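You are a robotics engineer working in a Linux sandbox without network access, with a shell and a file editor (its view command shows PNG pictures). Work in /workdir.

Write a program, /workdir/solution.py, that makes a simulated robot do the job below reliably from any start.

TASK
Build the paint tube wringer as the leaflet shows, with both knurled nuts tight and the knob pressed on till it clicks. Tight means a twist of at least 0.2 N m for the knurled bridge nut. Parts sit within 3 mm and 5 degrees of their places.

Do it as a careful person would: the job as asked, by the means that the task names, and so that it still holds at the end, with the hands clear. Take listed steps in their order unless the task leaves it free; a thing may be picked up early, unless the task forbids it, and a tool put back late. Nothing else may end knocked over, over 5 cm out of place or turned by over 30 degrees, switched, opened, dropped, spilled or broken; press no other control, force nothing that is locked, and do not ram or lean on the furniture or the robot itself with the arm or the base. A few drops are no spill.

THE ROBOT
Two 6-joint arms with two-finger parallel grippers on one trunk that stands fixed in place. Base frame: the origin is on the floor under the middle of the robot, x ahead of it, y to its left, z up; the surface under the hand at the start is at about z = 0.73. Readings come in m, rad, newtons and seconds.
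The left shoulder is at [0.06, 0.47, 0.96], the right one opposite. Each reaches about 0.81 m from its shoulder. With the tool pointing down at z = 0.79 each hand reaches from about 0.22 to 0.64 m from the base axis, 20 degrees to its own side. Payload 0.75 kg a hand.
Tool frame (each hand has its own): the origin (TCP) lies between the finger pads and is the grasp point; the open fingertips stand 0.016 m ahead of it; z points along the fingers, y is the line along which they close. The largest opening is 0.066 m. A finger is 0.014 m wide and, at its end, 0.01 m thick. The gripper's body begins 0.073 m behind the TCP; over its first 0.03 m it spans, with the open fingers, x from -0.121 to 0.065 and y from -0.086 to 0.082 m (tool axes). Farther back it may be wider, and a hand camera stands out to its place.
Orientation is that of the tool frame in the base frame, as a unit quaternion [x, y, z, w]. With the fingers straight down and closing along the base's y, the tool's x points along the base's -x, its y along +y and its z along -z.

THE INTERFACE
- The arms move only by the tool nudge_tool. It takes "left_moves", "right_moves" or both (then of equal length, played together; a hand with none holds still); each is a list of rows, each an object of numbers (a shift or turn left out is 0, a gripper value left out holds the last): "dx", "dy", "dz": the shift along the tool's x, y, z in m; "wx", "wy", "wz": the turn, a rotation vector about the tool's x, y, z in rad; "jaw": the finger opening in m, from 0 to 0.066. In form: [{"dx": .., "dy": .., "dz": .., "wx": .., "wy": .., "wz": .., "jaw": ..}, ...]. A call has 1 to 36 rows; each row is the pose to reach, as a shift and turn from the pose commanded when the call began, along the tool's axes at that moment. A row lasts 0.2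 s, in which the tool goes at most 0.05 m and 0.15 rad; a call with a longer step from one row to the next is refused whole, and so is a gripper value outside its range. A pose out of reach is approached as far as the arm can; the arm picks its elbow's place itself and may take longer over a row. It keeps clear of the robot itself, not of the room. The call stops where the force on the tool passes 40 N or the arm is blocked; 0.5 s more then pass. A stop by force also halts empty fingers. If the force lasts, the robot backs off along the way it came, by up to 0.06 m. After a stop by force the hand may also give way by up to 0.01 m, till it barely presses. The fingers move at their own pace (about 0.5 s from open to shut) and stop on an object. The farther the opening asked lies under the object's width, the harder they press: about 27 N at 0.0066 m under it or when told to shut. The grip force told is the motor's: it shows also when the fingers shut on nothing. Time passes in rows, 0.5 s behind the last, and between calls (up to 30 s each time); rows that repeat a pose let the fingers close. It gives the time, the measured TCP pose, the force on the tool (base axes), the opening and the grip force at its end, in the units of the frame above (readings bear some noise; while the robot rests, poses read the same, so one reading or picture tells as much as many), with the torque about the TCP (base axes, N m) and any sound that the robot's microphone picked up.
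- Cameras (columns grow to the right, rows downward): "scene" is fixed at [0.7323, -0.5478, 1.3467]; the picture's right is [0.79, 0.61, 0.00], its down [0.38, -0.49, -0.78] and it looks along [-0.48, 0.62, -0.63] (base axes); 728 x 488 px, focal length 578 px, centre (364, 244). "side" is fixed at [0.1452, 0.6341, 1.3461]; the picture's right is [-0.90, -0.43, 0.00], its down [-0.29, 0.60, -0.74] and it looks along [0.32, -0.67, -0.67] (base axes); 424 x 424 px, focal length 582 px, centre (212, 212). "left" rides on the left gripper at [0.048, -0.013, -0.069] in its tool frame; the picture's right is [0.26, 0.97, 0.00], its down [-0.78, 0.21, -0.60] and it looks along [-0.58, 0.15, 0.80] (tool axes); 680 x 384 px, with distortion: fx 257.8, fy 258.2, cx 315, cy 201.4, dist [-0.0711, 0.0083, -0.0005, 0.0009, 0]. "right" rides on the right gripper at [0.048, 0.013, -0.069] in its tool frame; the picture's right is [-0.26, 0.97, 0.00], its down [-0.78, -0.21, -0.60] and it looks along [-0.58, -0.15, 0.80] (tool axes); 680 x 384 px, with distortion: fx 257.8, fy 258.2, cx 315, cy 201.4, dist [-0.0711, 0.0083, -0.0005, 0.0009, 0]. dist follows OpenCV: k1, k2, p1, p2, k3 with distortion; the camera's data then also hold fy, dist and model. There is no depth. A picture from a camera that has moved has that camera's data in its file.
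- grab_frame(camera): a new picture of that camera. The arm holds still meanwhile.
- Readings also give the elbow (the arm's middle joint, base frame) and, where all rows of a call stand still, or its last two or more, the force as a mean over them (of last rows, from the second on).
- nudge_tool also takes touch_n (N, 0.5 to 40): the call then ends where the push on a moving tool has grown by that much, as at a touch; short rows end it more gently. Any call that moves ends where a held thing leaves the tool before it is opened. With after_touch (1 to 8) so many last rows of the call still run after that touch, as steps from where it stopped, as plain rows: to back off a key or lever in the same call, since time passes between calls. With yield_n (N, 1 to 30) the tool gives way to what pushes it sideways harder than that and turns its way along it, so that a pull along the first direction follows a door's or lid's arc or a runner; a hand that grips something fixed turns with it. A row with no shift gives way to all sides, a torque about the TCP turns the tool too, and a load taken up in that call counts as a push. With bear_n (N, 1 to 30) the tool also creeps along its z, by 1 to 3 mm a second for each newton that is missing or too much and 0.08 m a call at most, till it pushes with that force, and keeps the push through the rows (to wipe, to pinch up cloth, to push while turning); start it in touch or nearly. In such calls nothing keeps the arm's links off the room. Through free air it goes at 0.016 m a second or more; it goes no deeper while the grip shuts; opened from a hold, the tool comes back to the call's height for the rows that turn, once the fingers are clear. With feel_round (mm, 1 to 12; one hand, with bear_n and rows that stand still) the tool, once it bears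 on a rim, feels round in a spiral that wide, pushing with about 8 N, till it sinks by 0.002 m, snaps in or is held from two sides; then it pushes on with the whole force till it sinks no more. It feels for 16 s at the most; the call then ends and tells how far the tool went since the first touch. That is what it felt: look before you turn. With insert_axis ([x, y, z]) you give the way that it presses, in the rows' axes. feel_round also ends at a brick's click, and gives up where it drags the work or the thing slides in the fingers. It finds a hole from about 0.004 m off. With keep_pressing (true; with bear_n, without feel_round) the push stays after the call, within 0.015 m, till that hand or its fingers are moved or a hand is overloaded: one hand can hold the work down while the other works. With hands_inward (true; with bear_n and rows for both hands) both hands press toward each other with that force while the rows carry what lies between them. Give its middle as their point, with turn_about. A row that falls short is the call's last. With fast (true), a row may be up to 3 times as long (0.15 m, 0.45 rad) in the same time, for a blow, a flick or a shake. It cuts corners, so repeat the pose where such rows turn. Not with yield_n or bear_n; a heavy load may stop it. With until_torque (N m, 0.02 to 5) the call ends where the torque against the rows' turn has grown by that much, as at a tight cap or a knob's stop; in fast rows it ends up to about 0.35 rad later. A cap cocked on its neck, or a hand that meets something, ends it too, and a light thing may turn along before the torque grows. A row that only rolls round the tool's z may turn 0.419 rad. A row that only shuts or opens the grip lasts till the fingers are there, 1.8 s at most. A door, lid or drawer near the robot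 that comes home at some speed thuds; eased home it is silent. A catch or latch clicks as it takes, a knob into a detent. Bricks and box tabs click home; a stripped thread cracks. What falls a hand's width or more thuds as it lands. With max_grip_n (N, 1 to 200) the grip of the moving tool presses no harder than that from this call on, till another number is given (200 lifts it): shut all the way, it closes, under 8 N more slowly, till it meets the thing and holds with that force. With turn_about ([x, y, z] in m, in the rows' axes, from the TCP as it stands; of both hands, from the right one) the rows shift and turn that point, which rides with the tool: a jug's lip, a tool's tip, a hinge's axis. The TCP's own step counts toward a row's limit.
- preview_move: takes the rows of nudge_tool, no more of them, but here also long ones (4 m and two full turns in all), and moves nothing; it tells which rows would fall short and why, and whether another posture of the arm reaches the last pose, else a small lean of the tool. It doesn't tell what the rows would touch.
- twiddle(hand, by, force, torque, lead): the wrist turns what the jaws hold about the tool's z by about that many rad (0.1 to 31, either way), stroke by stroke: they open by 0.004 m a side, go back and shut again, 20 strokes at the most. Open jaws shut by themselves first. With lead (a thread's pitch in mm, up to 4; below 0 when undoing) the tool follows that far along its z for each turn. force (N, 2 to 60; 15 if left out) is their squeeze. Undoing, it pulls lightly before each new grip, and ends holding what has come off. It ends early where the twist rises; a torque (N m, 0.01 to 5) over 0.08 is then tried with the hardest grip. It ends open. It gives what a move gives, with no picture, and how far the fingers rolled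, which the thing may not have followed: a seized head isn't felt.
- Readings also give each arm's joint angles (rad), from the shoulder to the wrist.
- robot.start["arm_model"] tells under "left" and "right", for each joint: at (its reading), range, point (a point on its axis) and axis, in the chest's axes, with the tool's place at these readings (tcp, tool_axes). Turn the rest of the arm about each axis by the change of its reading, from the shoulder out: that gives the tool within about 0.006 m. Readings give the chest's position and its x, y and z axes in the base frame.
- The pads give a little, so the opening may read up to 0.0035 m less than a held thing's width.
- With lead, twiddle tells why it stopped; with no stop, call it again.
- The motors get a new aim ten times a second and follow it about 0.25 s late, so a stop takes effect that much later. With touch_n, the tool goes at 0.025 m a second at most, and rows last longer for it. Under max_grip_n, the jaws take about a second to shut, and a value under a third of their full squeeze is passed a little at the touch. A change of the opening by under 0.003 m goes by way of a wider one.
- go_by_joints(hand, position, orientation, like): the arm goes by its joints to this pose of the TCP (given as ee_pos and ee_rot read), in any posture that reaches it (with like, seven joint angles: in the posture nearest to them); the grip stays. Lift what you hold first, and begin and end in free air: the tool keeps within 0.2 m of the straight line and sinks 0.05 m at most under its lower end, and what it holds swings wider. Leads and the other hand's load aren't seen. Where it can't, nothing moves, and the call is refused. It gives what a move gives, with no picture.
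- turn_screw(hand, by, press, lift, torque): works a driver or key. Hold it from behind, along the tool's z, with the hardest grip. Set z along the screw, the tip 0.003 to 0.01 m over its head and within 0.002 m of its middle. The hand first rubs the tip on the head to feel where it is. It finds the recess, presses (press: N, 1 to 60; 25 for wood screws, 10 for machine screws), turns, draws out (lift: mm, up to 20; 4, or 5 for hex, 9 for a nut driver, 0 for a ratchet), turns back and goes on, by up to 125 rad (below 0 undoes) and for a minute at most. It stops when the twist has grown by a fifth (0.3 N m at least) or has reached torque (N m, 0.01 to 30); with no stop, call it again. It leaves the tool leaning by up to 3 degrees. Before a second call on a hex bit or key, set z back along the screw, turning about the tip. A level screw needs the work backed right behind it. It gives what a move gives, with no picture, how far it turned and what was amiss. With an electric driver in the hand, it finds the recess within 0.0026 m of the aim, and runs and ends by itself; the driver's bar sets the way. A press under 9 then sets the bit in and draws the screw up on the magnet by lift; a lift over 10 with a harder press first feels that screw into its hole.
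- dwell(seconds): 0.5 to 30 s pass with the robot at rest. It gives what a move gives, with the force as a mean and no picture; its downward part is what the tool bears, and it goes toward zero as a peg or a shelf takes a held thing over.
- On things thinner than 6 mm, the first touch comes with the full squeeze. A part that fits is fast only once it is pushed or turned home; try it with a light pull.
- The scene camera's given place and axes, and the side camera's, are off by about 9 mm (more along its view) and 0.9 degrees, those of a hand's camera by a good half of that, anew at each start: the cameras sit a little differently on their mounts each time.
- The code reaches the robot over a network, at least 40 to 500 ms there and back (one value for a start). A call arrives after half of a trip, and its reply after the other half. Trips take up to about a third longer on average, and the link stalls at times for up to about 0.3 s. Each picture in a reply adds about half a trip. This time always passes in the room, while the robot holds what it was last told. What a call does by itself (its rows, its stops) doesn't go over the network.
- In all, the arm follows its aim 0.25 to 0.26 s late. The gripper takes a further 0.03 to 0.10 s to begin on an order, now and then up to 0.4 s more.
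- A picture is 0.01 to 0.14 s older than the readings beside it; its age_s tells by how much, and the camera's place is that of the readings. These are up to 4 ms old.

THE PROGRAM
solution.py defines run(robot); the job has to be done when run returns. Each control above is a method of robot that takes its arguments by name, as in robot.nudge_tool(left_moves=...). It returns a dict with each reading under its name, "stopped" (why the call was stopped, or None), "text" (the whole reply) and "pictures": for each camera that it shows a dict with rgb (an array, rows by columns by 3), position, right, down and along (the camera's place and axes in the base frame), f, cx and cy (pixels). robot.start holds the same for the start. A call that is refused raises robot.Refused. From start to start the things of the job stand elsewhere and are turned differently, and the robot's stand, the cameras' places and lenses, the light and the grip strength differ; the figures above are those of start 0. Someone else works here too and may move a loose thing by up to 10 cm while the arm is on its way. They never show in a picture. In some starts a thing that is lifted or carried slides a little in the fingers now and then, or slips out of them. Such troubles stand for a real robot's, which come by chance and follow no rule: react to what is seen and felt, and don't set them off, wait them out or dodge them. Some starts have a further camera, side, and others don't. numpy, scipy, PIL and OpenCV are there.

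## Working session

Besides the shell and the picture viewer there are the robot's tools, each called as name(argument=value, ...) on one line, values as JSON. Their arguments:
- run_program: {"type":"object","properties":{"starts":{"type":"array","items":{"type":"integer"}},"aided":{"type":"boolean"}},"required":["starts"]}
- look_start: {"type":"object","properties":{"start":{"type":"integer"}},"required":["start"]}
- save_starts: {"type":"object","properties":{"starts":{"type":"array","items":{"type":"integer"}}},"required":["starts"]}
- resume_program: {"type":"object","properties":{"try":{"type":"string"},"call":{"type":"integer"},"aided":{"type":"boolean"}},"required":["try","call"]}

Start 0 reads:
clock: 0.0
left_ee_pos: [0.3358, 0.1099, 0.9901]
left_ee_rot: [0.002, 1.0, 0.01, -0.007]
left_contact_force: [-0.4, -0.3, 0.6]
left_ft_torque: [-0.02, -0.01, 0.03]
left_gripper_width: 0.0659
left_gripper_force: 0.0
left_joint angles: [0.918, 0.354, 0.0, 1.319, 0.0, 1.492, 0.915]
left_elbow: [0.1594, 0.3432, 1.2192]
right_ee_pos: [0.3083, -0.1725, 1.0606]
right_ee_rot: [-0.003, 1.0, -0.008, -0.006]
right_contact_force: [0.5, -0.4, 0.6]
right_ft_torque: [-0.01, -0.03, -0.01]
right_gripper_width: 0.0661
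right_gripper_force: 0.1
right_joint angles: [0.876, 0.106, 0.0, 1.436, 0.0, 1.618, 0.869]
right_elbow: [0.1191, -0.4014, 1.2534]
chest position: [0.0001, 0.0, 0.96]
chest axes: [[1.0, 0.0004, 0.0], [-0.0004, 1.0, 0.0], [0.0, 0.0, 1.0]]
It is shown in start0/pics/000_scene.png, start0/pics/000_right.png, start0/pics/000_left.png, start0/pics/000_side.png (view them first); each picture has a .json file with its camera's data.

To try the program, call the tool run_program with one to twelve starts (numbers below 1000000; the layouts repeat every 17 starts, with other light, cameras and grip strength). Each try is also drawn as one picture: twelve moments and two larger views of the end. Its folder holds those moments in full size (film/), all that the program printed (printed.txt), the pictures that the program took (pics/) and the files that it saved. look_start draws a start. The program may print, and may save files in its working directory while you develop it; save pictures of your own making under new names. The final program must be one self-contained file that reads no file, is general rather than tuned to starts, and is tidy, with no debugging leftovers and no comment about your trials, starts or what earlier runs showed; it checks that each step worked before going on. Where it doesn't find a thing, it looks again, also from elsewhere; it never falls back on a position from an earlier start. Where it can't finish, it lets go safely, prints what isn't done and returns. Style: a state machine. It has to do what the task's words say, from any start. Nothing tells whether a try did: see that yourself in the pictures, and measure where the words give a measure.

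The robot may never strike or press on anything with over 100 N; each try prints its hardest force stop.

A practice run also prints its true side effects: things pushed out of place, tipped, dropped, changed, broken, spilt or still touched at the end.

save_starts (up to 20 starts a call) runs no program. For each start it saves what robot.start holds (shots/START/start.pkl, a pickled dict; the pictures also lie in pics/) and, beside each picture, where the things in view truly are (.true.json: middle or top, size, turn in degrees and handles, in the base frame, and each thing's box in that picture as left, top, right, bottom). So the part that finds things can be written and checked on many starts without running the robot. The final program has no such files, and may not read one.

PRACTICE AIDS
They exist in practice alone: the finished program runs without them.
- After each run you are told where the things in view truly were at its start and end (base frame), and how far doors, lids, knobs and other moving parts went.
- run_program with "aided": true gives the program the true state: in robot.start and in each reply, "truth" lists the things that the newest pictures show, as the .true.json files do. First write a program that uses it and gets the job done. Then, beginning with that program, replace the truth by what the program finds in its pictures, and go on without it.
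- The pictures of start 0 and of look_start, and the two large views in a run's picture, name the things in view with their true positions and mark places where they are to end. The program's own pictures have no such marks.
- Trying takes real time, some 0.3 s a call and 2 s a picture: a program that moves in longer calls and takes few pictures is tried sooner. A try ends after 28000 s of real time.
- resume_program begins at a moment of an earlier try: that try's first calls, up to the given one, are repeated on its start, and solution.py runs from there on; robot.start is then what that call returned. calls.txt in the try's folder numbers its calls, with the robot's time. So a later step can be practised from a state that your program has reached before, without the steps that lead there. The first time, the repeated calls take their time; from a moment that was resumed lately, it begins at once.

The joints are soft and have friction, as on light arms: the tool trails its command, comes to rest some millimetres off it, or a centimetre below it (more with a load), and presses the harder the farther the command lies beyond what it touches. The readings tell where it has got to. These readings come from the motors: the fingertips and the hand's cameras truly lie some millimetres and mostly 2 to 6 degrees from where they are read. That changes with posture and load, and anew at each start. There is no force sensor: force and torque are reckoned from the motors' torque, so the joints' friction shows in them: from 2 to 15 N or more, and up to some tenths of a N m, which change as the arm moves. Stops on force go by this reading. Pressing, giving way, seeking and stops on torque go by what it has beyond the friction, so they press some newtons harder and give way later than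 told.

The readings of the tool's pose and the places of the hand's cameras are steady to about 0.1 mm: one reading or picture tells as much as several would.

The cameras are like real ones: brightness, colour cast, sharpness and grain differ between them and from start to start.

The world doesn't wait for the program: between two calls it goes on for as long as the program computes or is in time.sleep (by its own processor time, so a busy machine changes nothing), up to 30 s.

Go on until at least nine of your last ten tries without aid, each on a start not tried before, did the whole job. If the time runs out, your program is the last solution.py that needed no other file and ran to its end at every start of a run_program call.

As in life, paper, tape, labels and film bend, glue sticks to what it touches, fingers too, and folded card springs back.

```bash
cd /workdir; ls -laR . | head -50; nproc; free -g; python3 -V
```

```text
.:
total 16
drwxr-xr-x  4 agent agent 4096 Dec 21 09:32 .
drwxr-xr-x 22 root  root  4096 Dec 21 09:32 ..
drwxr-xr-x  2 agent agent 4096 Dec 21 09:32 pics
drwxr-xr-x  3 agent agent 4096 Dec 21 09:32 start0

./pics:
total 8
drwxr-xr-x 2 agent agent 4096 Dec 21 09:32 .
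drwxr-xr-x 4 agent agent 4096 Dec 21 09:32 ..

./start0:
total 12
drwxr-xr-x 3 agent agent 4096 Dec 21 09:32 .
drwxr-xr-x 4 agent agent 4096 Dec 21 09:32 ..
drwxr-xr-x 2 agent agent 4096 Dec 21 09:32 pics

./start0/pics:
total 1476
drwxr-xr-x 2 agent agent   4096 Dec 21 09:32 .
drwxr-xr-x 3 agent agent   4096 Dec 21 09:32 ..
-rw-r--r-- 1 agent agent    275 Jan  1  1970 000_left.json
-rw-r--r-- 1 agent agent 333948 Jan  1  1970 000_left.png
-rw-r--r-- 1 agent agent    280 Jan  1  1970 000_right.json
-rw-r--r-- 1 agent agent 338426 Jan  1  1970 000_right.png
-rw-r--r-- 1 agent agent    198 Jan  1  1970 000_scene.json
-rw-r--r-- 1 agent agent 540515 Jan  1  1970 000_scene.png
-rw-r--r-- 1 agent agent    198 Jan  1  1970 000_side.json
-rw-r--r-- 1 agent agent 267355 Jan  1  1970 000_side.png
2
               total        used        free      shared  buff/cache   available
Mem:               3           0           3           0           0           3
Swap:              0           0           0
Python 3.13.15
```

View /workdir/start0/pics/000_scene.png

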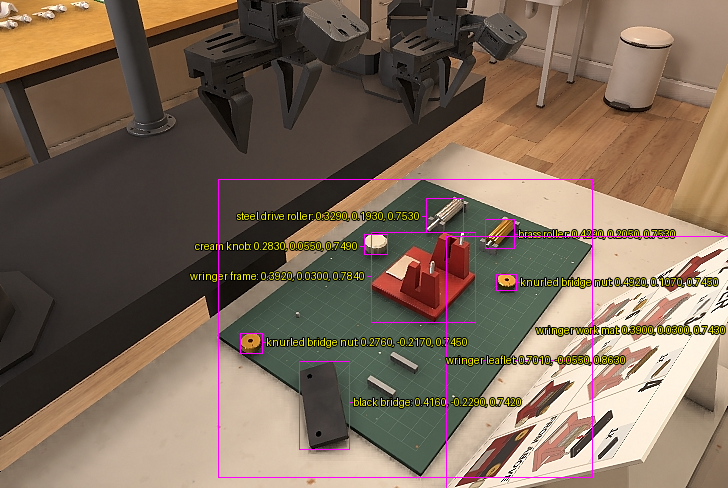

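View /workdir/start0/pics/000_right.png

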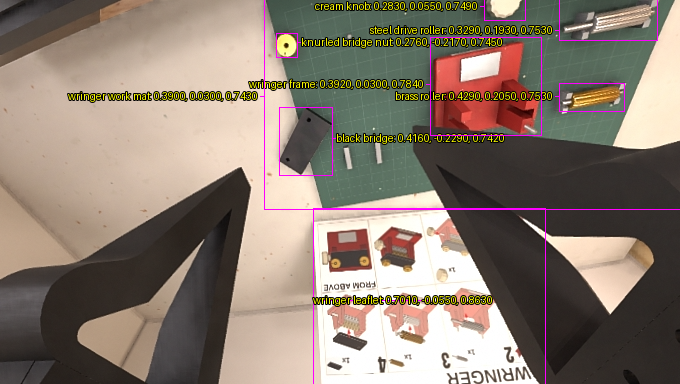

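View /workdir/start0/pics/000_left.png

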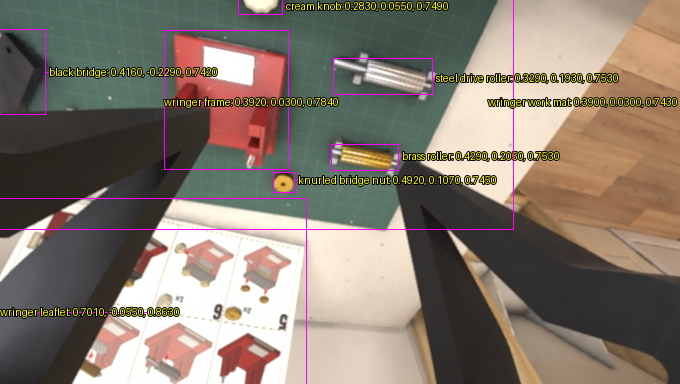

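View /workdir/start0/pics/000_side.png

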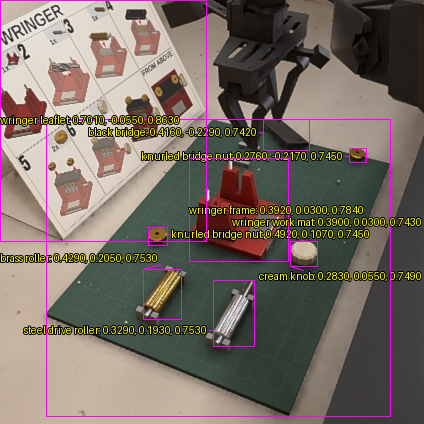

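save_starts(starts=[0,1,2,3,4,5,6,7,8,9,10,11,12,13,14,15,16])

```text
shots/0: start.pkl, pics/000_scene.true.json, pics/000_right.true.json, pics/000_left.true.json, pics/000_side.true.json
shots/1: start.pkl, pics/000_scene.true.json, pics/000_right.true.json, pics/000_left.true.json, pics/000_side.true.json
shots/2: start.pkl, pics/000_scene.true.json, pics/000_right.true.json, pics/000_left.true.json, pics/000_side.true.json
shots/3: start.pkl, pics/000_scene.true.json, pics/000_right.true.json, pics/000_left.true.json, pics/000_side.true.json
shots/4: start.pkl, pics/000_scene.true.json, pics/000_right.true.json, pics/000_left.true.json, pics/000_side.true.json
shots/5: start.pkl, pics/000_scene.true.json, pics/000_right.true.json, pics/000_left.true.json, pics/000_side.true.json
shots/6: start.pkl, pics/000_scene.true.json, pics/000_right.true.json, pics/000_left.true.json, pics/000_side.true.json
shots/7: start.pkl, pics/000_scene.true.json, pics/000_right.true.json, pics/000_left.true.json, pics/000_side.true.json
shots/8: start.pkl, pics/000_scene.true.json, pics/000_right.true.json, pics/000_left.true.json, pics/000_side.true.json
shots/9: start.pkl, pics/000_scene.true.json, pics/000_right.true.json, pics/000_left.true.json, pics/000_side.true.json
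shots/10: start.pkl, pics/000_scene.true.json, pics/000_right.true.json, pics/000_left.true.json, pics/000_side.true.json
shots/11: start.pkl, pics/000_scene.true.json, pics/000_right.true.json, pics/000_left.true.json, pics/000_side.true.json
shots/12: start.pkl, pics/000_scene.true.json, pics/000_right.true.json, pics/000_left.true.json, pics/000_side.true.json
shots/13: start.pkl, pics/000_scene.true.json, pics/000_right.true.json, pics/000_left.true.json, pics/000_side.true.json
shots/14: start.pkl, pics/000_scene.true.json, pics/000_right.true.json, pics/000_left.true.json, pics/000_side.true.json
shots/15: start.pkl, pics/000_scene.true.json, pics/000_right.true.json, pics/000_left.true.json, pics/000_side.true.json
shots/16: start.pkl, pics/000_scene.true.json, pics/000_right.true.json, pics/000_left.true.json, pics/000_side.true.json
```

```bash
cd /workdir; cat start0/pics/*.json; ls -R shots | head -40; pip list 2>/dev/null
```

```text
{"position": [0.2888, 0.0956, 1.0595], "right": [-0.254, 0.967, 0.0228], "down": [0.7843, 0.1921, 0.5898], "along": [0.5659, 0.1677, -0.8073], "f": 257.8, "cx": 315.0, "cy": 201.4, "fy": 258.2, "dist": [-0.0711, 0.0083, -0.0005, 0.0009, 0], "model": "radial", "age_s": 0.037}{"position": [0.2608, -0.1583, 1.1307], "right": [0.2496, 0.9682, -0.0168], "down": [0.7842, -0.1919, 0.5901], "along": [0.5682, -0.1604, -0.8071], "f": 257.8, "cx": 315.0, "cy": 201.4, "fy": 258.2, "dist": [-0.0711, 0.0083, -0.0005, 0.0009, 0], "model": "radial", "age_s": 0.053}{"position": [0.7323, -0.5478, 1.3467], "right": [0.7898, 0.6134, 0.0], "down": [0.3838, -0.4941, -0.7801], "along": [-0.4785, 0.6161, -0.6256], "f": 578.1, "cx": 364.0, "cy": 244.0, "age_s": 0.108}{"position": [0.1452, 0.6341, 1.3461], "right": [-0.9041, -0.4272, 0.0], "down": [-0.2855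, 0.6042, -0.744], "along": [0.3178, -0.6727, -0.6682], "f": 582.5, "cx": 212.0, "cy": 212.0, "age_s": 0.051}shots:
0
1
10
11
12
13
14
15
16
2
3
4
5
6
7
8
9

shots/0:
pics
start.pkl

shots/0/pics:
000_left.json
000_left.png
000_left.true.json
000_right.json
000_right.png
000_right.true.json
000_scene.json
000_scene.png
000_scene.true.json
000_side.json
000_side.png
000_side.true.json

shots/1:
pics
start.pkl
```

```bash
cd /workdir; cat shots/0/pics/000_scene.true.json; echo; python3 -c "
import pickle
d=pickle.load(open('shots/0/start.pkl','rb'))
for k,v in d.items():
    if k=='pictures':
        for c,p in v.items(): print(c,{a:(b if a!='rgb' else b.shape) for a,b in p.items()})
    else: print(k,':',v)
"; python3 -c "
import numpy, scipy, cv2, PIL; print(numpy.__version__, scipy.__version__, cv2.__version__, PIL.__version__)
import importlib
for m in ['matplotlib','sklearn','skimage','torch','numba']:
    try: importlib.import_module(m); print(m,'ok')
    except Exception as e: print(m,'no')
"; which gcc g++ cc
```

```text
{"time_s": 0.0, "things": [{"name": "steel drive roller", "centre": [0.329, 0.193, 0.753], "size": [0.022, 0.022, 0.112], "yaw": 0.0, "tilt": 90, "foot_top_z": [0.74, 0.766], "box": [426, 198, 463, 232]}, {"name": "brass roller", "centre": [0.429, 0.205, 0.753], "size": [0.022, 0.022, 0.089], "yaw": 0.0, "tilt": 90, "foot_top_z": [0.74, 0.766], "box": [485, 219, 514, 248]}, {"name": "black bridge", "centre": [0.416, -0.229, 0.742], "size": [0.104, 0.046, 0.017], "yaw": 139.0, "tilt": 15, "foot_top_z": [0.723, 0.76], "box": [299, 361, 349, 449]}, {"name": "knurled bridge nut", "centre": [0.492, 0.107, 0.745], "size": [0.027, 0.027, 0.014], "yaw": -39.0, "tilt": 0, "foot_top_z": [0.738, 0.752], "box": [496, 274, 516, 290]}, {"name": "knurled bridge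 nut", "centre": [0.276, -0.217, 0.745], "size": [0.027, 0.027, 0.014], "yaw": -24.0, "tilt": 0, "foot_top_z": [0.738, 0.752], "box": [240, 333, 262, 353]}, {"name": "cream knob", "centre": [0.283, 0.055, 0.749], "size": [0.04, 0.04, 0.023], "yaw": -48.0, "tilt": 0, "foot_top_z": [0.738, 0.761], "box": [364, 234, 387, 254]}, {"name": "wringer frame", "centre": [0.392, 0.03, 0.784], "size": [0.116, 0.115, 0.093], "yaw": -90.0, "tilt": 0, "foot_top_z": [0.738, 0.831], "box": [371, 232, 475, 322]}, {"name": "wringer work mat", "centre": [0.39, 0.03, 0.743], "size": [0.52, 0.34, 0.027], "yaw": -90.0, "tilt": 0, "foot_top_z": [0.73, 0.757], "box": [218, 179, 592, 477]}, {"name": "wringer leaflet", "centre": [0.701, -0.055, 0.863], "size": [0.42, 0.193, 0.265], "yaw": -95.0, "tilt": 0, "foot_top_z": [0.73, 0.995], "box": [446, 236, 728, 488]}]}
stopped : None
text : clock: 0.0
left_ee_pos: [0.3358, 0.1099, 0.9901]
left_ee_rot: [0.002, 1.0, 0.01, -0.007]
left_contact_force: [-0.4, -0.3, 0.6]
left_ft_torque: [-0.02, -0.01, 0.03]
left_gripper_width: 0.0659
left_gripper_force: 0.0
left_joint angles: [0.918, 0.354, 0.0, 1.319, 0.0, 1.492, 0.915]
left_elbow: [0.1594, 0.3432, 1.2192]
right_ee_pos: [0.3083, -0.1725, 1.0606]
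right_ee_rot: [-0.003, 1.0, -0.008, -0.006]
right_contact_force: [0.5, -0.4, 0.6]
right_ft_torque: [-0.01, -0.03, -0.01]
right_gripper_width: 0.0661
right_gripper_force: 0.1
right_joint angles: [0.876, 0.106, 0.0, 1.436, 0.0, 1.618, 0.869]
right_elbow: [0.1191, -0.4014, 1.2534]
chest position: [0.0001, 0.0, 0.96]
chest axes: [[1.0, 0.0004, 0.0], [-0.0004, 1.0, 0.0], [0.0, 0.0, 1.0]]
clock : 0.0
left_ee_pos : [0.3358, 0.1099, 0.9901]
left_ee_rot : [0.002, 1.0, 0.01, -0.007]
left_contact_force : [-0.4, -0.3, 0.6]
left_ft_torque : [-0.02, -0.01, 0.03]
left_gripper_width : 0.0659
left_gripper_force : 0.0
left_joint angles : [0.918, 0.354, 0.0, 1.319, 0.0, 1.492, 0.915]
left_elbow : [0.1594, 0.3432, 1.2192]
right_ee_pos : [0.3083, -0.1725, 1.0606]
right_ee_rot : [-0.003, 1.0, -0.008, -0.006]
right_contact_force : [0.5, -0.4, 0.6]
right_ft_torque : [-0.01, -0.03, -0.01]
right_gripper_width : 0.0661
right_gripper_force : 0.1
right_joint angles : [0.876, 0.106, 0.0, 1.436, 0.0, 1.618, 0.869]
right_elbow : [0.1191, -0.4014, 1.2534]
chest position : [0.0001, 0.0, 0.96]
chest axes : [[1.0, 0.0004, 0.0], [-0.0004, 1.0, 0.0], [0.0, 0.0, 1.0]]
scene {'position': array([ 0.7323, -0.5478,  1.3467]), 'right': array([0.7898, 0.6134, 0.    ]), 'down': array([ 0.3838, -0.4941, -0.7801]), 'along': array([-0.4785,  0.6161, -0.6256]), 'f': 578.1, 'cx': 364.0, 'cy': 244.0, 'age_s': 0.108, 'rgb': (488, 728, 3)}
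right {'position': array([ 0.2608, -0.1583,  1.1307]), 'right': array([ 0.2496,  0.9682, -0.0168]), 'down': array([ 0.7842, -0.1919,  0.5901]), 'along': array([ 0.5682, -0.1604, -0.8071]), 'f': 257.8, 'cx': 315.0, 'cy': 201.4, 'fy': 258.2, 'dist': array([-0.0711,  0.0083, -0.0005,  0.0009,  0.    ]), 'model': 'radial', 'age_s': 0.053, 'rgb': (384, 680, 3)}
left {'position': array([0.2888, 0.0956, 1.0595]), 'right': array([-0.254 ,  0.967 ,  0.0228]), 'down': array([0.7843, 0.1921, 0.5898]), 'along': array([ 0.5659,  0.1677, -0.8073]), 'f': 257.8, 'cx': 315.0, 'cy': 201.4, 'fy': 258.2, 'dist': array([-0.0711,  0.0083, -0.0005,  0.0009,  0.    ]), 'model': 'radial', 'age_s': 0.037, 'rgb': (384, 680, 3)}
side {'position': array([0.1452, 0.6341, 1.3461]), 'right': array([-0.9041, -0.4272,  0.    ]), 'down': array([-0.2855,  0.6042, -0.744 ]), 'along': array([ 0.3178, -0.6727, -0.6682]), 'f': 582.5, 'cx': 212.0, 'cy': 212.0, 'age_s': 0.051, 'rgb': (424, 424, 3)}
arm_model : {'left': {'at': [0.91769, 0.35465, 0.0, 1.31929, -0.00035, 1.49173, 0.91368], 'range': [[-3.05433, 3.05433], [-1.81514, 1.22173], [0.0, 0.0], [0.03491, 3.10669], [-3.05433, 3.05433], [-1.8326, 2.19911], [-3.05433, 3.05433]], 'point': [[0.06, 0.47, -0.048], [0.06, 0.47, 0.0], [0.06, 0.47, 0.0], [0.1572, 0.3429, 0.2607], [0.2781, 0.1849, 0.2401], [0.3386, 0.1059, 0.2298], [0.3371, 0.1079, 0.1251]], 'axis': [[0.0, 0.0, -1.0], [0.7942, 0.6077, 0.0], [0.0, 0.0, 0.0], [0.7942, 0.6077, 0.0], [-0.6044, 0.79, 0.1028], [0.7942, 0.6076, 0.0003], [0.0143, -0.0192, 0.9997]], 'slides': [False, False, False, False, False, False, False], 'tcp': [0.3358, 0.1098, 0.0301], 'tool_axes': [[-0.9999, 0.003, 0.0136], [0.0033, 0.9998, 0.0191], [-0.0135, 0.0192, -0.9997]]}, 'right': {'at': [0.87581, 0.10681, 0.0, 1.43623, -0.00035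, 1.61809, 0.86952], 'range': [[-3.05433, 3.05433], [-1.81514, 1.22173], [0.0, 0.0], [0.03491, 3.10669], [-3.05433, 3.05433], [-1.8326, 2.19911], [-3.05433, 3.05433]], 'point': [[0.06, -0.47, -0.0481], [0.06, -0.47, 0.0], [0.06, -0.47, 0.0], [0.1184, -0.3999, 0.2919], [0.2464, -0.2464, 0.2975], [0.3105, -0.1696, 0.3002], [0.3092, -0.1712, 0.1955]], 'axis': [[0.0, 0.0, 1.0], [-0.768, 0.6404, 0.0], [0.0, 0.0, 0.0], [-0.768, 0.6404, 0.0], [0.6402, 0.7677, 0.0276], [-0.768, 0.6404, -0.0004], [-0.0122, -0.0153, -0.9998]], 'slides': [False, False, False, False, False, False, False], 'tcp': [0.3081, -0.1727, 0.1005], 'tool_axes': [[-0.9999, -0.0053, 0.0115], [-0.0055, 0.9999, -0.0153], [-0.0115, -0.0153, -0.9998]]}}
2.3.5 1.16.1 4.12.0 12.3.0
matplotlib no
sklearn no
skimage no
torch no
numba nowhich: no gcc in (/usr/local/sbin:/usr/local/bin:/usr/sbin:/usr/bin:/sbin:/bin)
which: no g++ in (/usr/local/sbin:/usr/local/bin:/usr/sbin:/usr/bin:/sbin:/bin)
which: no cc in (/usr/local/sbin:/usr/local/bin:/usr/sbin:/usr/bin:/sbin:/bin)
```

```bash
cd /workdir; python3 -c "
import json,pickle,glob
for s in range(17):
    d=pickle.load(open(f'shots/{s}/start.pkl','rb'))
    print('=== start',s, d['left_ee_pos'], d['right_ee_pos'], list(d['pictures']), d['pictures']['scene']['position'], d['pictures']['scene']['f'], d['pictures']['scene']['rgb'].shape,d['pictures']['left']['f'], d['chest position'])
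    seen={}
    for c in d['pictures']:
        for t in json.load(open(f'shots/{s}/pics/000_{c}.true.json'))['things']:
            seen[(t['name'],tuple(t['centre']))]=t
    for k,t in seen.items(): print('   ',t['name'],t['centre'],t['size'],t['yaw'],t['tilt'],t['foot_top_z'])
"
mkdir -p v; python3 -c "
import cv2,numpy as np
for n,ss in enumerate([range(0,6),range(6,12),range(12,17)]):
    ims=[cv2.resize(cv2.imread(f'shots/{s}/pics/000_scene.png'),(728,488)) for s in ss]
    while len(ims)<6: ims.append(np.zeros_like(ims[0]))
    cv2.imwrite(f'v/scene{n}.png',np.vstack([np.hstack(ims[i:i+2]) for i in (0,2,4)]))
"
```

```text
=== start 0 [0.3358, 0.1099, 0.9901] [0.3083, -0.1725, 1.0606] ['scene', 'right', 'left', 'side'] [ 0.7323 -0.5478  1.3467] 578.1 (488, 728, 3) 257.8 [0.0001, 0.0, 0.96]
    steel drive roller [0.329, 0.193, 0.753] [0.022, 0.022, 0.112] 0.0 90 [0.74, 0.766]
    brass roller [0.429, 0.205, 0.753] [0.022, 0.022, 0.089] 0.0 90 [0.74, 0.766]
    black bridge [0.416, -0.229, 0.742] [0.104, 0.046, 0.017] 139.0 15 [0.723, 0.76]
    knurled bridge nut [0.492, 0.107, 0.745] [0.027, 0.027, 0.014] -39.0 0 [0.738, 0.752]
    knurled bridge nut [0.276, -0.217, 0.745] [0.027, 0.027, 0.014] -24.0 0 [0.738, 0.752]
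    cream knob [0.283, 0.055, 0.749] [0.04, 0.04, 0.023] -48.0 0 [0.738, 0.761]
    wringer frame [0.392, 0.03, 0.784] [0.116, 0.115, 0.093] -90.0 0 [0.738, 0.831]
    wringer work mat [0.39, 0.03, 0.743] [0.52, 0.34, 0.027] -90.0 0 [0.73, 0.757]
    wringer leaflet [0.701, -0.055, 0.863] [0.42, 0.193, 0.265] -95.0 0 [0.73, 0.995]
=== start 1 [0.2695, 0.1064, 1.0581] [0.2727, -0.0971, 1.0548] ['scene', 'right', 'left', 'side'] [0.5032 0.5277 1.5767] 561.6 (488, 728, 3) 257.8 [-0.0001, -0.0001, 0.9601]
    steel drive roller [0.379, 0.193, 0.753] [0.022, 0.022, 0.112] 0.0 90 [0.74, 0.766]
    brass roller [0.479, 0.205, 0.753] [0.022, 0.022, 0.089] 0.0 90 [0.74, 0.766]
    black bridge [0.439, -0.191, 0.745] [0.104, 0.046, 0.017] 120.0 16 [0.73, 0.76]
    knurled bridge nut [0.325, -0.029, 0.745] [0.027, 0.027, 0.014] 34.0 0 [0.738, 0.752]
    knurled bridge nut [0.561, -0.05, 0.745] [0.027, 0.027, 0.014] -42.0 0 [0.738, 0.752]
    cream knob [0.543, 0.115, 0.749] [0.04, 0.04, 0.023] 130.0 0 [0.738, 0.761]
    wringer frame [0.442, 0.03, 0.784] [0.116, 0.115, 0.093] -90.0 0 [0.738, 0.831]
    wringer work mat [0.44, 0.03, 0.743] [0.52, 0.34, 0.027] -90.0 0 [0.73, 0.757]
=== start 2 [0.3331, 0.1195, 1.0465] [0.3295, -0.1266, 1.0373] ['scene', 'right', 'left', 'side'] [0.271  0.7194 1.381 ] 670.4 (488, 728, 3) 257.8 [0.0001, 0.0002, 0.96]
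    steel drive roller [0.43, 0.243, 0.753] [0.022, 0.022, 0.112] 0.0 90 [0.74, 0.766]
    brass roller [0.53, 0.255, 0.753] [0.022, 0.022, 0.089] 0.0 90 [0.74, 0.766]
    black bridge [0.395, -0.186, 0.738] [0.104, 0.046, 0.017] -7.0 0 [0.73, 0.747]
    knurled bridge nut [0.596, 0.234, 0.745] [0.027, 0.027, 0.014] -30.0 0 [0.738, 0.752]
    knurled bridge nut [0.346, -0.103, 0.745] [0.027, 0.027, 0.014] 99.0 0 [0.738, 0.752]
    cream knob [0.637, -0.026, 0.749] [0.04, 0.04, 0.023] 9.0 0 [0.738, 0.761]
    wringer frame [0.493, 0.08, 0.784] [0.116, 0.115, 0.093] -90.0 0 [0.738, 0.831]
    wringer work mat [0.49, 0.08, 0.743] [0.52, 0.34, 0.027] -90.0 0 [0.73, 0.757]
=== start 3 [0.3478, 0.2326, 1.0734] [0.3332, -0.1142, 0.9884] ['scene', 'right', 'left', 'side'] [-0.2194  0.5094  1.8627] 670.4 (488, 728, 3) 257.8 [0.0001, 0.0, 0.9602]
    steel drive roller [0.28, 0.193, 0.753] [0.022, 0.022, 0.112] 0.0 90 [0.74, 0.766]
    brass roller [0.38, 0.205, 0.753] [0.022, 0.022, 0.089] 0.0 90 [0.74, 0.766]
    black bridge [0.46, 0.037, 0.745] [0.104, 0.046, 0.017] 67.0 16 [0.73, 0.76]
    knurled bridge nut [0.214, -0.218, 0.745] [0.027, 0.027, 0.014] -92.0 0 [0.738, 0.752]
    knurled bridge nut [0.303, -0.12, 0.745] [0.027, 0.027, 0.014] 69.0 0 [0.738, 0.752]
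    cream knob [0.397, -0.085, 0.749] [0.04, 0.04, 0.023] -129.0 0 [0.738, 0.761]
    wringer frame [0.343, 0.03, 0.784] [0.116, 0.115, 0.093] -90.0 0 [0.738, 0.831]
    wringer work mat [0.34, 0.03, 0.743] [0.52, 0.34, 0.027] -90.0 0 [0.73, 0.757]
    wringer leaflet [0.637, 0.118, 0.863] [0.42, 0.193, 0.265] -89.0 0 [0.73, 0.995]
=== start 4 [0.297, 0.1934, 1.0914] [0.3374, -0.1004, 0.9871] ['scene', 'right', 'left', 'side'] [ 0.5659 -0.3638  1.5595] 628.7 (488, 728, 3) 257.8 [0.0001, -0.0001, 0.9601]
    steel drive roller [0.33, 0.243, 0.753] [0.022, 0.022, 0.112] 0.0 90 [0.74, 0.766]
    brass roller [0.43, 0.255, 0.753] [0.022, 0.022, 0.089] 0.0 90 [0.74, 0.766]
    black bridge [0.485, -0.026, 0.745] [0.104, 0.046, 0.017] -20.0 16 [0.73, 0.76]
    knurled bridge nut [0.378, -0.126, 0.745] [0.027, 0.027, 0.014] 38.0 0 [0.738, 0.752]
    knurled bridge nut [0.244, -0.077, 0.745] [0.027, 0.027, 0.014] 97.0 0 [0.738, 0.752]
    cream knob [0.292, 0.021, 0.749] [0.04, 0.04, 0.023] 163.0 0 [0.738, 0.761]
    wringer frame [0.393, 0.08, 0.784] [0.116, 0.115, 0.093] -90.0 0 [0.738, 0.831]
    wringer work mat [0.39, 0.08, 0.743] [0.52, 0.34, 0.027] -90.0 0 [0.73, 0.757]
    wringer leaflet [0.693, 0.116, 0.863] [0.42, 0.193, 0.265] -89.0 0 [0.73, 0.995]
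=== start 5 [0.3943, 0.3483, 1.0439] [0.2853, -0.0393, 1.0569] ['scene', 'right', 'left', 'side'] [ 0.7163 -0.1909  1.5485] 546.9 (488, 728, 3) 257.8 [0.0002, 0.0, 0.9599]
    steel drive roller [0.28, 0.293, 0.753] [0.022, 0.022, 0.112] 0.0 90 [0.74, 0.766]
    brass roller [0.38, 0.305, 0.753] [0.022, 0.022, 0.089] 0.0 90 [0.74, 0.766]
    black bridge [0.373, -0.01, 0.747] [0.104, 0.046, 0.017] -79.0 5 [0.737, 0.758]
    knurled bridge nut [0.476, -0.028, 0.745] [0.027, 0.027, 0.014] 47.0 0 [0.738, 0.752]
    knurled bridge nut [0.278, -0.016, 0.745] [0.027, 0.027, 0.014] -6.0 0 [0.738, 0.752]
    cream knob [0.298, -0.143, 0.744] [0.04, 0.04, 0.023] -23.0 39 [0.719, 0.77]
    wringer frame [0.343, 0.13, 0.784] [0.116, 0.115, 0.093] -90.0 0 [0.738, 0.831]
    wringer work mat [0.34, 0.13, 0.743] [0.52, 0.34, 0.027] -90.0 0 [0.73, 0.757]
    wringer leaflet [0.652, 0.098, 0.863] [0.42, 0.193, 0.265] -96.0 0 [0.73, 0.995]
=== start 6 [0.3237, 0.1432, 1.0175] [0.2658, -0.1134, 1.0649] ['scene', 'right', 'left', 'side'] [ 0.6186 -0.4958  1.5622] 649.9 (488, 728, 3) 257.8 [0.0001, -0.0, 0.9601]
    steel drive roller [0.38, 0.193, 0.753] [0.022, 0.022, 0.112] 0.0 90 [0.74, 0.766]
    brass roller [0.48, 0.205, 0.753] [0.022, 0.022, 0.089] 0.0 90 [0.74, 0.766]
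    black bridge [0.303, -0.209, 0.742] [0.104, 0.046, 0.017] 88.0 7 [0.727, 0.758]
    knurled bridge nut [0.322, 0.147, 0.745] [0.027, 0.027, 0.014] 22.0 0 [0.738, 0.752]
    knurled bridge nut [0.563, -0.081, 0.745] [0.027, 0.027, 0.014] -40.0 0 [0.738, 0.752]
    cream knob [0.313, 0.01, 0.749] [0.04, 0.04, 0.023] 80.0 0 [0.738, 0.761]
    wringer frame [0.442, 0.03, 0.784] [0.116, 0.115, 0.093] -90.0 0 [0.738, 0.831]
    wringer work mat [0.44, 0.03, 0.743] [0.52, 0.34, 0.027] -90.0 0 [0.73, 0.757]
=== start 7 [0.2813, 0.0702, 1.0874] [0.4258, -0.2783, 1.0024] ['scene', 'right', 'left', 'side'] [0.2306 0.5176 1.3693] 644.1 (488, 728, 3) 257.8 [-0.0, 0.0001, 0.9601]
    steel drive roller [0.38, 0.093, 0.753] [0.022, 0.022, 0.112] 0.0 90 [0.74, 0.766]
    brass roller [0.48, 0.105, 0.753] [0.022, 0.022, 0.089] 0.0 90 [0.74, 0.766]
    black bridge [0.461, -0.232, 0.747] [0.104, 0.046, 0.017] -80.0 4 [0.737, 0.757]
    knurled bridge nut [0.475, -0.337, 0.741] [0.027, 0.027, 0.014] -36.0 44 [0.723, 0.76]
    knurled bridge nut [0.587, -0.089, 0.745] [0.027, 0.027, 0.014] -122.0 0 [0.738, 0.752]
    cream knob [0.31, -0.27, 0.749] [0.04, 0.04, 0.023] 89.0 0 [0.738, 0.761]
    wringer frame [0.443, -0.07, 0.784] [0.116, 0.115, 0.093] -90.0 0 [0.738, 0.831]
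    wringer work mat [0.44, -0.07, 0.743] [0.52, 0.34, 0.027] -90.0 0 [0.73, 0.757]
    wringer leaflet [0.747, -0.117, 0.863] [0.42, 0.193, 0.265] -92.0 0 [0.73, 0.995]
=== start 8 [0.4297, 0.3372, 1.0232] [0.3471, -0.0543, 0.9589] ['scene', 'right', 'left', 'side'] [-0.1779 -0.3468  1.3702] 670.4 (488, 728, 3) 257.8 [-0.0001, 0.0001, 0.96]
    steel drive roller [0.28, 0.293, 0.753] [0.022, 0.022, 0.112] 0.0 90 [0.74, 0.766]
    brass roller [0.38, 0.305, 0.753] [0.022, 0.022, 0.089] 0.0 90 [0.74, 0.766]
    black bridge [0.434, -0.037, 0.748] [0.104, 0.046, 0.017] -172.0 2 [0.737, 0.759]
    knurled bridge nut [0.447, 0.026, 0.745] [0.027, 0.027, 0.014] -90.0 0 [0.738, 0.752]
    knurled bridge nut [0.339, 0.033, 0.745] [0.027, 0.027, 0.014] -81.0 0 [0.738, 0.752]
    cream knob [0.412, -0.101, 0.749] [0.04, 0.04, 0.023] -175.0 0 [0.738, 0.761]
    wringer frame [0.343, 0.13, 0.784] [0.116, 0.115, 0.093] -90.0 0 [0.738, 0.831]
    wringer work mat [0.34, 0.13, 0.743] [0.52, 0.34, 0.027] -90.0 0 [0.73, 0.757]
    wringer leaflet [0.658, 0.078, 0.863] [0.42, 0.193, 0.265] -100.0 0 [0.73, 0.995]
=== start 9 [0.4074, 0.2702, 0.9889] [0.3465, -0.0594, 0.9588] ['scene', 'right', 'left', 'side'] [0.1287 0.7617 1.3167] 670.4 (488, 728, 3) 257.8 [0.0, 0.0, 0.96]
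    steel drive roller [0.43, 0.343, 0.753] [0.022, 0.022, 0.112] 0.0 90 [0.74, 0.766]
    brass roller [0.53, 0.355, 0.753] [0.022, 0.022, 0.089] 0.0 90 [0.74, 0.766]
    black bridge [0.575, -0.037, 0.745] [0.104, 0.046, 0.017] -164.0 16 [0.73, 0.76]
    knurled bridge nut [0.643, 0.254, 0.745] [0.027, 0.027, 0.014] 104.0 0 [0.738, 0.752]
    knurled bridge nut [0.455, -0.068, 0.745] [0.027, 0.027, 0.014] 31.0 0 [0.738, 0.752]
    cream knob [0.371, -0.073, 0.749] [0.04, 0.04, 0.023] -129.0 0 [0.738, 0.761]
    wringer frame [0.493, 0.18, 0.784] [0.116, 0.115, 0.093] -90.0 0 [0.738, 0.831]
    wringer work mat [0.49, 0.18, 0.743] [0.52, 0.34, 0.027] -90.0 0 [0.73, 0.757]
    wringer leaflet [0.774, 0.18, 0.863] [0.42, 0.193, 0.265] -90.0 0 [0.73, 0.995]
=== start 10 [0.4085, 0.2834, 0.9901] [0.3463, -0.062, 0.9592] ['scene', 'right', 'left', 'side'] [0.5402 1.0832 1.6131] 670.4 (488, 728, 3) 257.8 [0.0, -0.0, 0.96]
    steel drive roller [0.429, 0.343, 0.753] [0.022, 0.022, 0.112] 0.0 90 [0.74, 0.766]
    brass roller [0.529, 0.355, 0.753] [0.022, 0.022, 0.089] 0.0 90 [0.74, 0.766]
    black bridge [0.508, 0.064, 0.745] [0.104, 0.046, 0.017] -180.0 16 [0.73, 0.76]
    knurled bridge nut [0.579, 0.142, 0.745] [0.027, 0.027, 0.014] -96.0 0 [0.738, 0.752]
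    knurled bridge nut [0.507, -0.114, 0.737] [0.027, 0.027, 0.014] 44.0 0 [0.73, 0.744]
    cream knob [0.424, -0.121, 0.741] [0.04, 0.04, 0.023] 114.0 0 [0.73, 0.753]
    wringer frame [0.492, 0.18, 0.784] [0.116, 0.115, 0.093] -90.0 0 [0.738, 0.831]
    wringer work mat [0.49, 0.18, 0.743] [0.52, 0.34, 0.027] -90.0 0 [0.73, 0.757]
    wringer leaflet [0.8, 0.257, 0.863] [0.42, 0.193, 0.265] -86.0 0 [0.73, 0.995]
=== start 11 [0.3227, 0.1455, 1.0145] [0.3138, -0.7301, 1.0596] ['scene', 'right', 'left', 'side'] [0.7872 0.3036 1.573 ] 429.5 (488, 728, 3) 257.8 [-0.0, 0.0001, 0.96]
    steel drive roller [0.43, 0.143, 0.753] [0.022, 0.022, 0.112] 0.0 90 [0.74, 0.766]
    brass roller [0.53, 0.155, 0.753] [0.022, 0.022, 0.089] 0.0 90 [0.74, 0.766]
    black bridge [0.509, -0.171, 0.746] [0.104, 0.046, 0.017] 122.0 16 [0.73, 0.763]
    knurled bridge nut [0.599, -0.097, 0.745] [0.027, 0.027, 0.014] 52.0 0 [0.738, 0.752]
    knurled bridge nut [0.347, -0.053, 0.745] [0.027, 0.027, 0.014] 133.0 0 [0.738, 0.752]
    cream knob [0.597, -0.182, 0.749] [0.04, 0.04, 0.023] -157.0 0 [0.738, 0.761]
    wringer frame [0.493, -0.02, 0.784] [0.116, 0.115, 0.093] -90.0 0 [0.738, 0.831]
    wringer work mat [0.49, -0.02, 0.743] [0.52, 0.34, 0.027] -90.0 0 [0.73, 0.757]
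=== start 12 [0.3093, 0.1716, 1.0621] [0.2764, -0.082, 1.0655] ['scene', 'right', 'left', 'side'] [ 0.7583 -0.3855  1.5825] 620.9 (488, 728, 3) 257.8 [-0.0001, 0.0001, 0.9599]
    steel drive roller [0.38, 0.243, 0.753] [0.022, 0.022, 0.112] 0.0 90 [0.74, 0.766]
    brass roller [0.48, 0.255, 0.753] [0.022, 0.022, 0.089] 0.0 90 [0.74, 0.766]
    black bridge [0.579, 0.029, 0.745] [0.104, 0.046, 0.017] 89.0 16 [0.73, 0.76]
    knurled bridge nut [0.556, 0.238, 0.745] [0.027, 0.027, 0.014] 107.0 0 [0.738, 0.752]
    knurled bridge nut [0.339, -0.135, 0.745] [0.027, 0.027, 0.014] 161.0 0 [0.738, 0.752]
    cream knob [0.384, -0.251, 0.741] [0.04, 0.04, 0.023] -108.0 0 [0.73, 0.753]
    wringer frame [0.443, 0.08, 0.784] [0.116, 0.115, 0.093] -90.0 0 [0.738, 0.831]
    wringer work mat [0.44, 0.08, 0.743] [0.52, 0.34, 0.027] -90.0 0 [0.73, 0.757]
=== start 13 [0.35, 0.2292, 1.0013] [0.3327, -0.1167, 1.0267] ['scene', 'right', 'left', 'side'] [ 0.5542 -0.5276  1.4277] 578.6 (488, 728, 3) 257.8 [-0.0001, 0.0, 0.96]
    steel drive roller [0.33, 0.243, 0.753] [0.022, 0.022, 0.112] 0.0 90 [0.74, 0.766]
    brass roller [0.43, 0.255, 0.753] [0.022, 0.022, 0.089] 0.0 90 [0.74, 0.766]
    black bridge [0.486, -0.179, 0.743] [0.104, 0.046, 0.017] 178.0 33 [0.723, 0.762]
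    knurled bridge nut [0.375, -0.178, 0.745] [0.027, 0.027, 0.014] -135.0 0 [0.738, 0.752]
    knurled bridge nut [0.53, 0.004, 0.745] [0.027, 0.027, 0.014] 105.0 0 [0.738, 0.752]
    cream knob [0.323, -0.112, 0.749] [0.04, 0.04, 0.023] -116.0 0 [0.738, 0.761]
    wringer frame [0.393, 0.08, 0.784] [0.116, 0.115, 0.093] -90.0 0 [0.738, 0.831]
    wringer work mat [0.39, 0.08, 0.743] [0.52, 0.34, 0.027] -90.0 0 [0.73, 0.757]
    wringer leaflet [0.709, 0.126, 0.863] [0.42, 0.193, 0.265] -80.0 0 [0.73, 0.995]
=== start 14 [0.2637, 0.1209, 1.0773] [0.2744, -0.0895, 1.0618] ['scene', 'right', 'left', 'side'] [0.1835 0.5542 1.425 ] 649.7 (488, 728, 3) 257.8 [0.0001, 0.0001, 0.96]
    steel drive roller [0.38, 0.193, 0.753] [0.022, 0.022, 0.112] 0.0 90 [0.74, 0.766]
    brass roller [0.48, 0.205, 0.753] [0.022, 0.022, 0.089] 0.0 90 [0.74, 0.766]
    black bridge [0.392, -0.234, 0.742] [0.104, 0.046, 0.017] -126.0 14 [0.723, 0.76]
    knurled bridge nut [0.542, 0.128, 0.745] [0.027, 0.027, 0.014] 9.0 0 [0.738, 0.752]
    knurled bridge nut [0.56, 0.065, 0.745] [0.027, 0.027, 0.014] -9.0 0 [0.738, 0.752]
    cream knob [0.298, -0.117, 0.749] [0.04, 0.04, 0.023] -80.0 0 [0.738, 0.761]
    wringer frame [0.443, 0.03, 0.784] [0.116, 0.115, 0.093] -90.0 0 [0.738, 0.831]
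    wringer work mat [0.44, 0.03, 0.743] [0.52, 0.34, 0.027] -90.0 0 [0.73, 0.757]
=== start 15 [0.347, 0.0613, 0.9597] [0.3563, -0.2192, 1.064] ['scene', 'right', 'left', 'side'] [ 0.3052 -0.6984  1.3484] 670.4 (488, 728, 3) 257.8 [0.0001, 0.0, 0.96]
    steel drive roller [0.38, 0.143, 0.753] [0.022, 0.022, 0.112] 0.0 90 [0.74, 0.766]
    brass roller [0.48, 0.155, 0.753] [0.022, 0.022, 0.089] 0.0 90 [0.74, 0.766]
    black bridge [0.496, -0.248, 0.747] [0.104, 0.046, 0.017] 14.0 4 [0.737, 0.757]
    knurled bridge nut [0.54, -0.098, 0.745] [0.027, 0.027, 0.014] 62.0 0 [0.738, 0.752]
    knurled bridge nut [0.438, -0.129, 0.745] [0.027, 0.027, 0.014] -52.0 0 [0.738, 0.752]
    cream knob [0.305, -0.291, 0.744] [0.04, 0.04, 0.023] -115.0 39 [0.719, 0.77]
    wringer frame [0.443, -0.02, 0.784] [0.116, 0.115, 0.093] -90.0 0 [0.738, 0.831]
    wringer work mat [0.44, -0.02, 0.743] [0.52, 0.34, 0.027] -90.0 0 [0.73, 0.757]
    wringer leaflet [0.746, -0.029, 0.863] [0.42, 0.193, 0.265] -86.0 0 [0.73, 0.995]
=== start 16 [0.3742, 0.2541, 1.0194] [0.2812, -0.0633, 1.0554] ['scene', 'right', 'left', 'side'] [0.1848 0.7702 1.3366] 670.4 (488, 728, 3) 257.8 [0.0001, -0.0, 0.9599]
    steel drive roller [0.38, 0.293, 0.753] [0.022, 0.022, 0.112] 0.0 90 [0.74, 0.766]
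    brass roller [0.48, 0.305, 0.753] [0.022, 0.022, 0.089] 0.0 90 [0.74, 0.766]
    black bridge [0.476, -0.146, 0.742] [0.104, 0.046, 0.017] -86.0 13 [0.724, 0.76]
    knurled bridge nut [0.564, 0.186, 0.745] [0.027, 0.027, 0.014] 178.0 0 [0.738, 0.752]
    knurled bridge nut [0.331, 0.088, 0.745] [0.027, 0.027, 0.014] 36.0 0 [0.738, 0.752]
    cream knob [0.314, 0.251, 0.749] [0.04, 0.04, 0.023] 142.0 0 [0.738, 0.761]
    wringer frame [0.443, 0.13, 0.784] [0.116, 0.115, 0.093] -90.0 0 [0.738, 0.831]
    wringer work mat [0.44, 0.13, 0.743] [0.52, 0.34, 0.027] -90.0 0 [0.73, 0.757]
```

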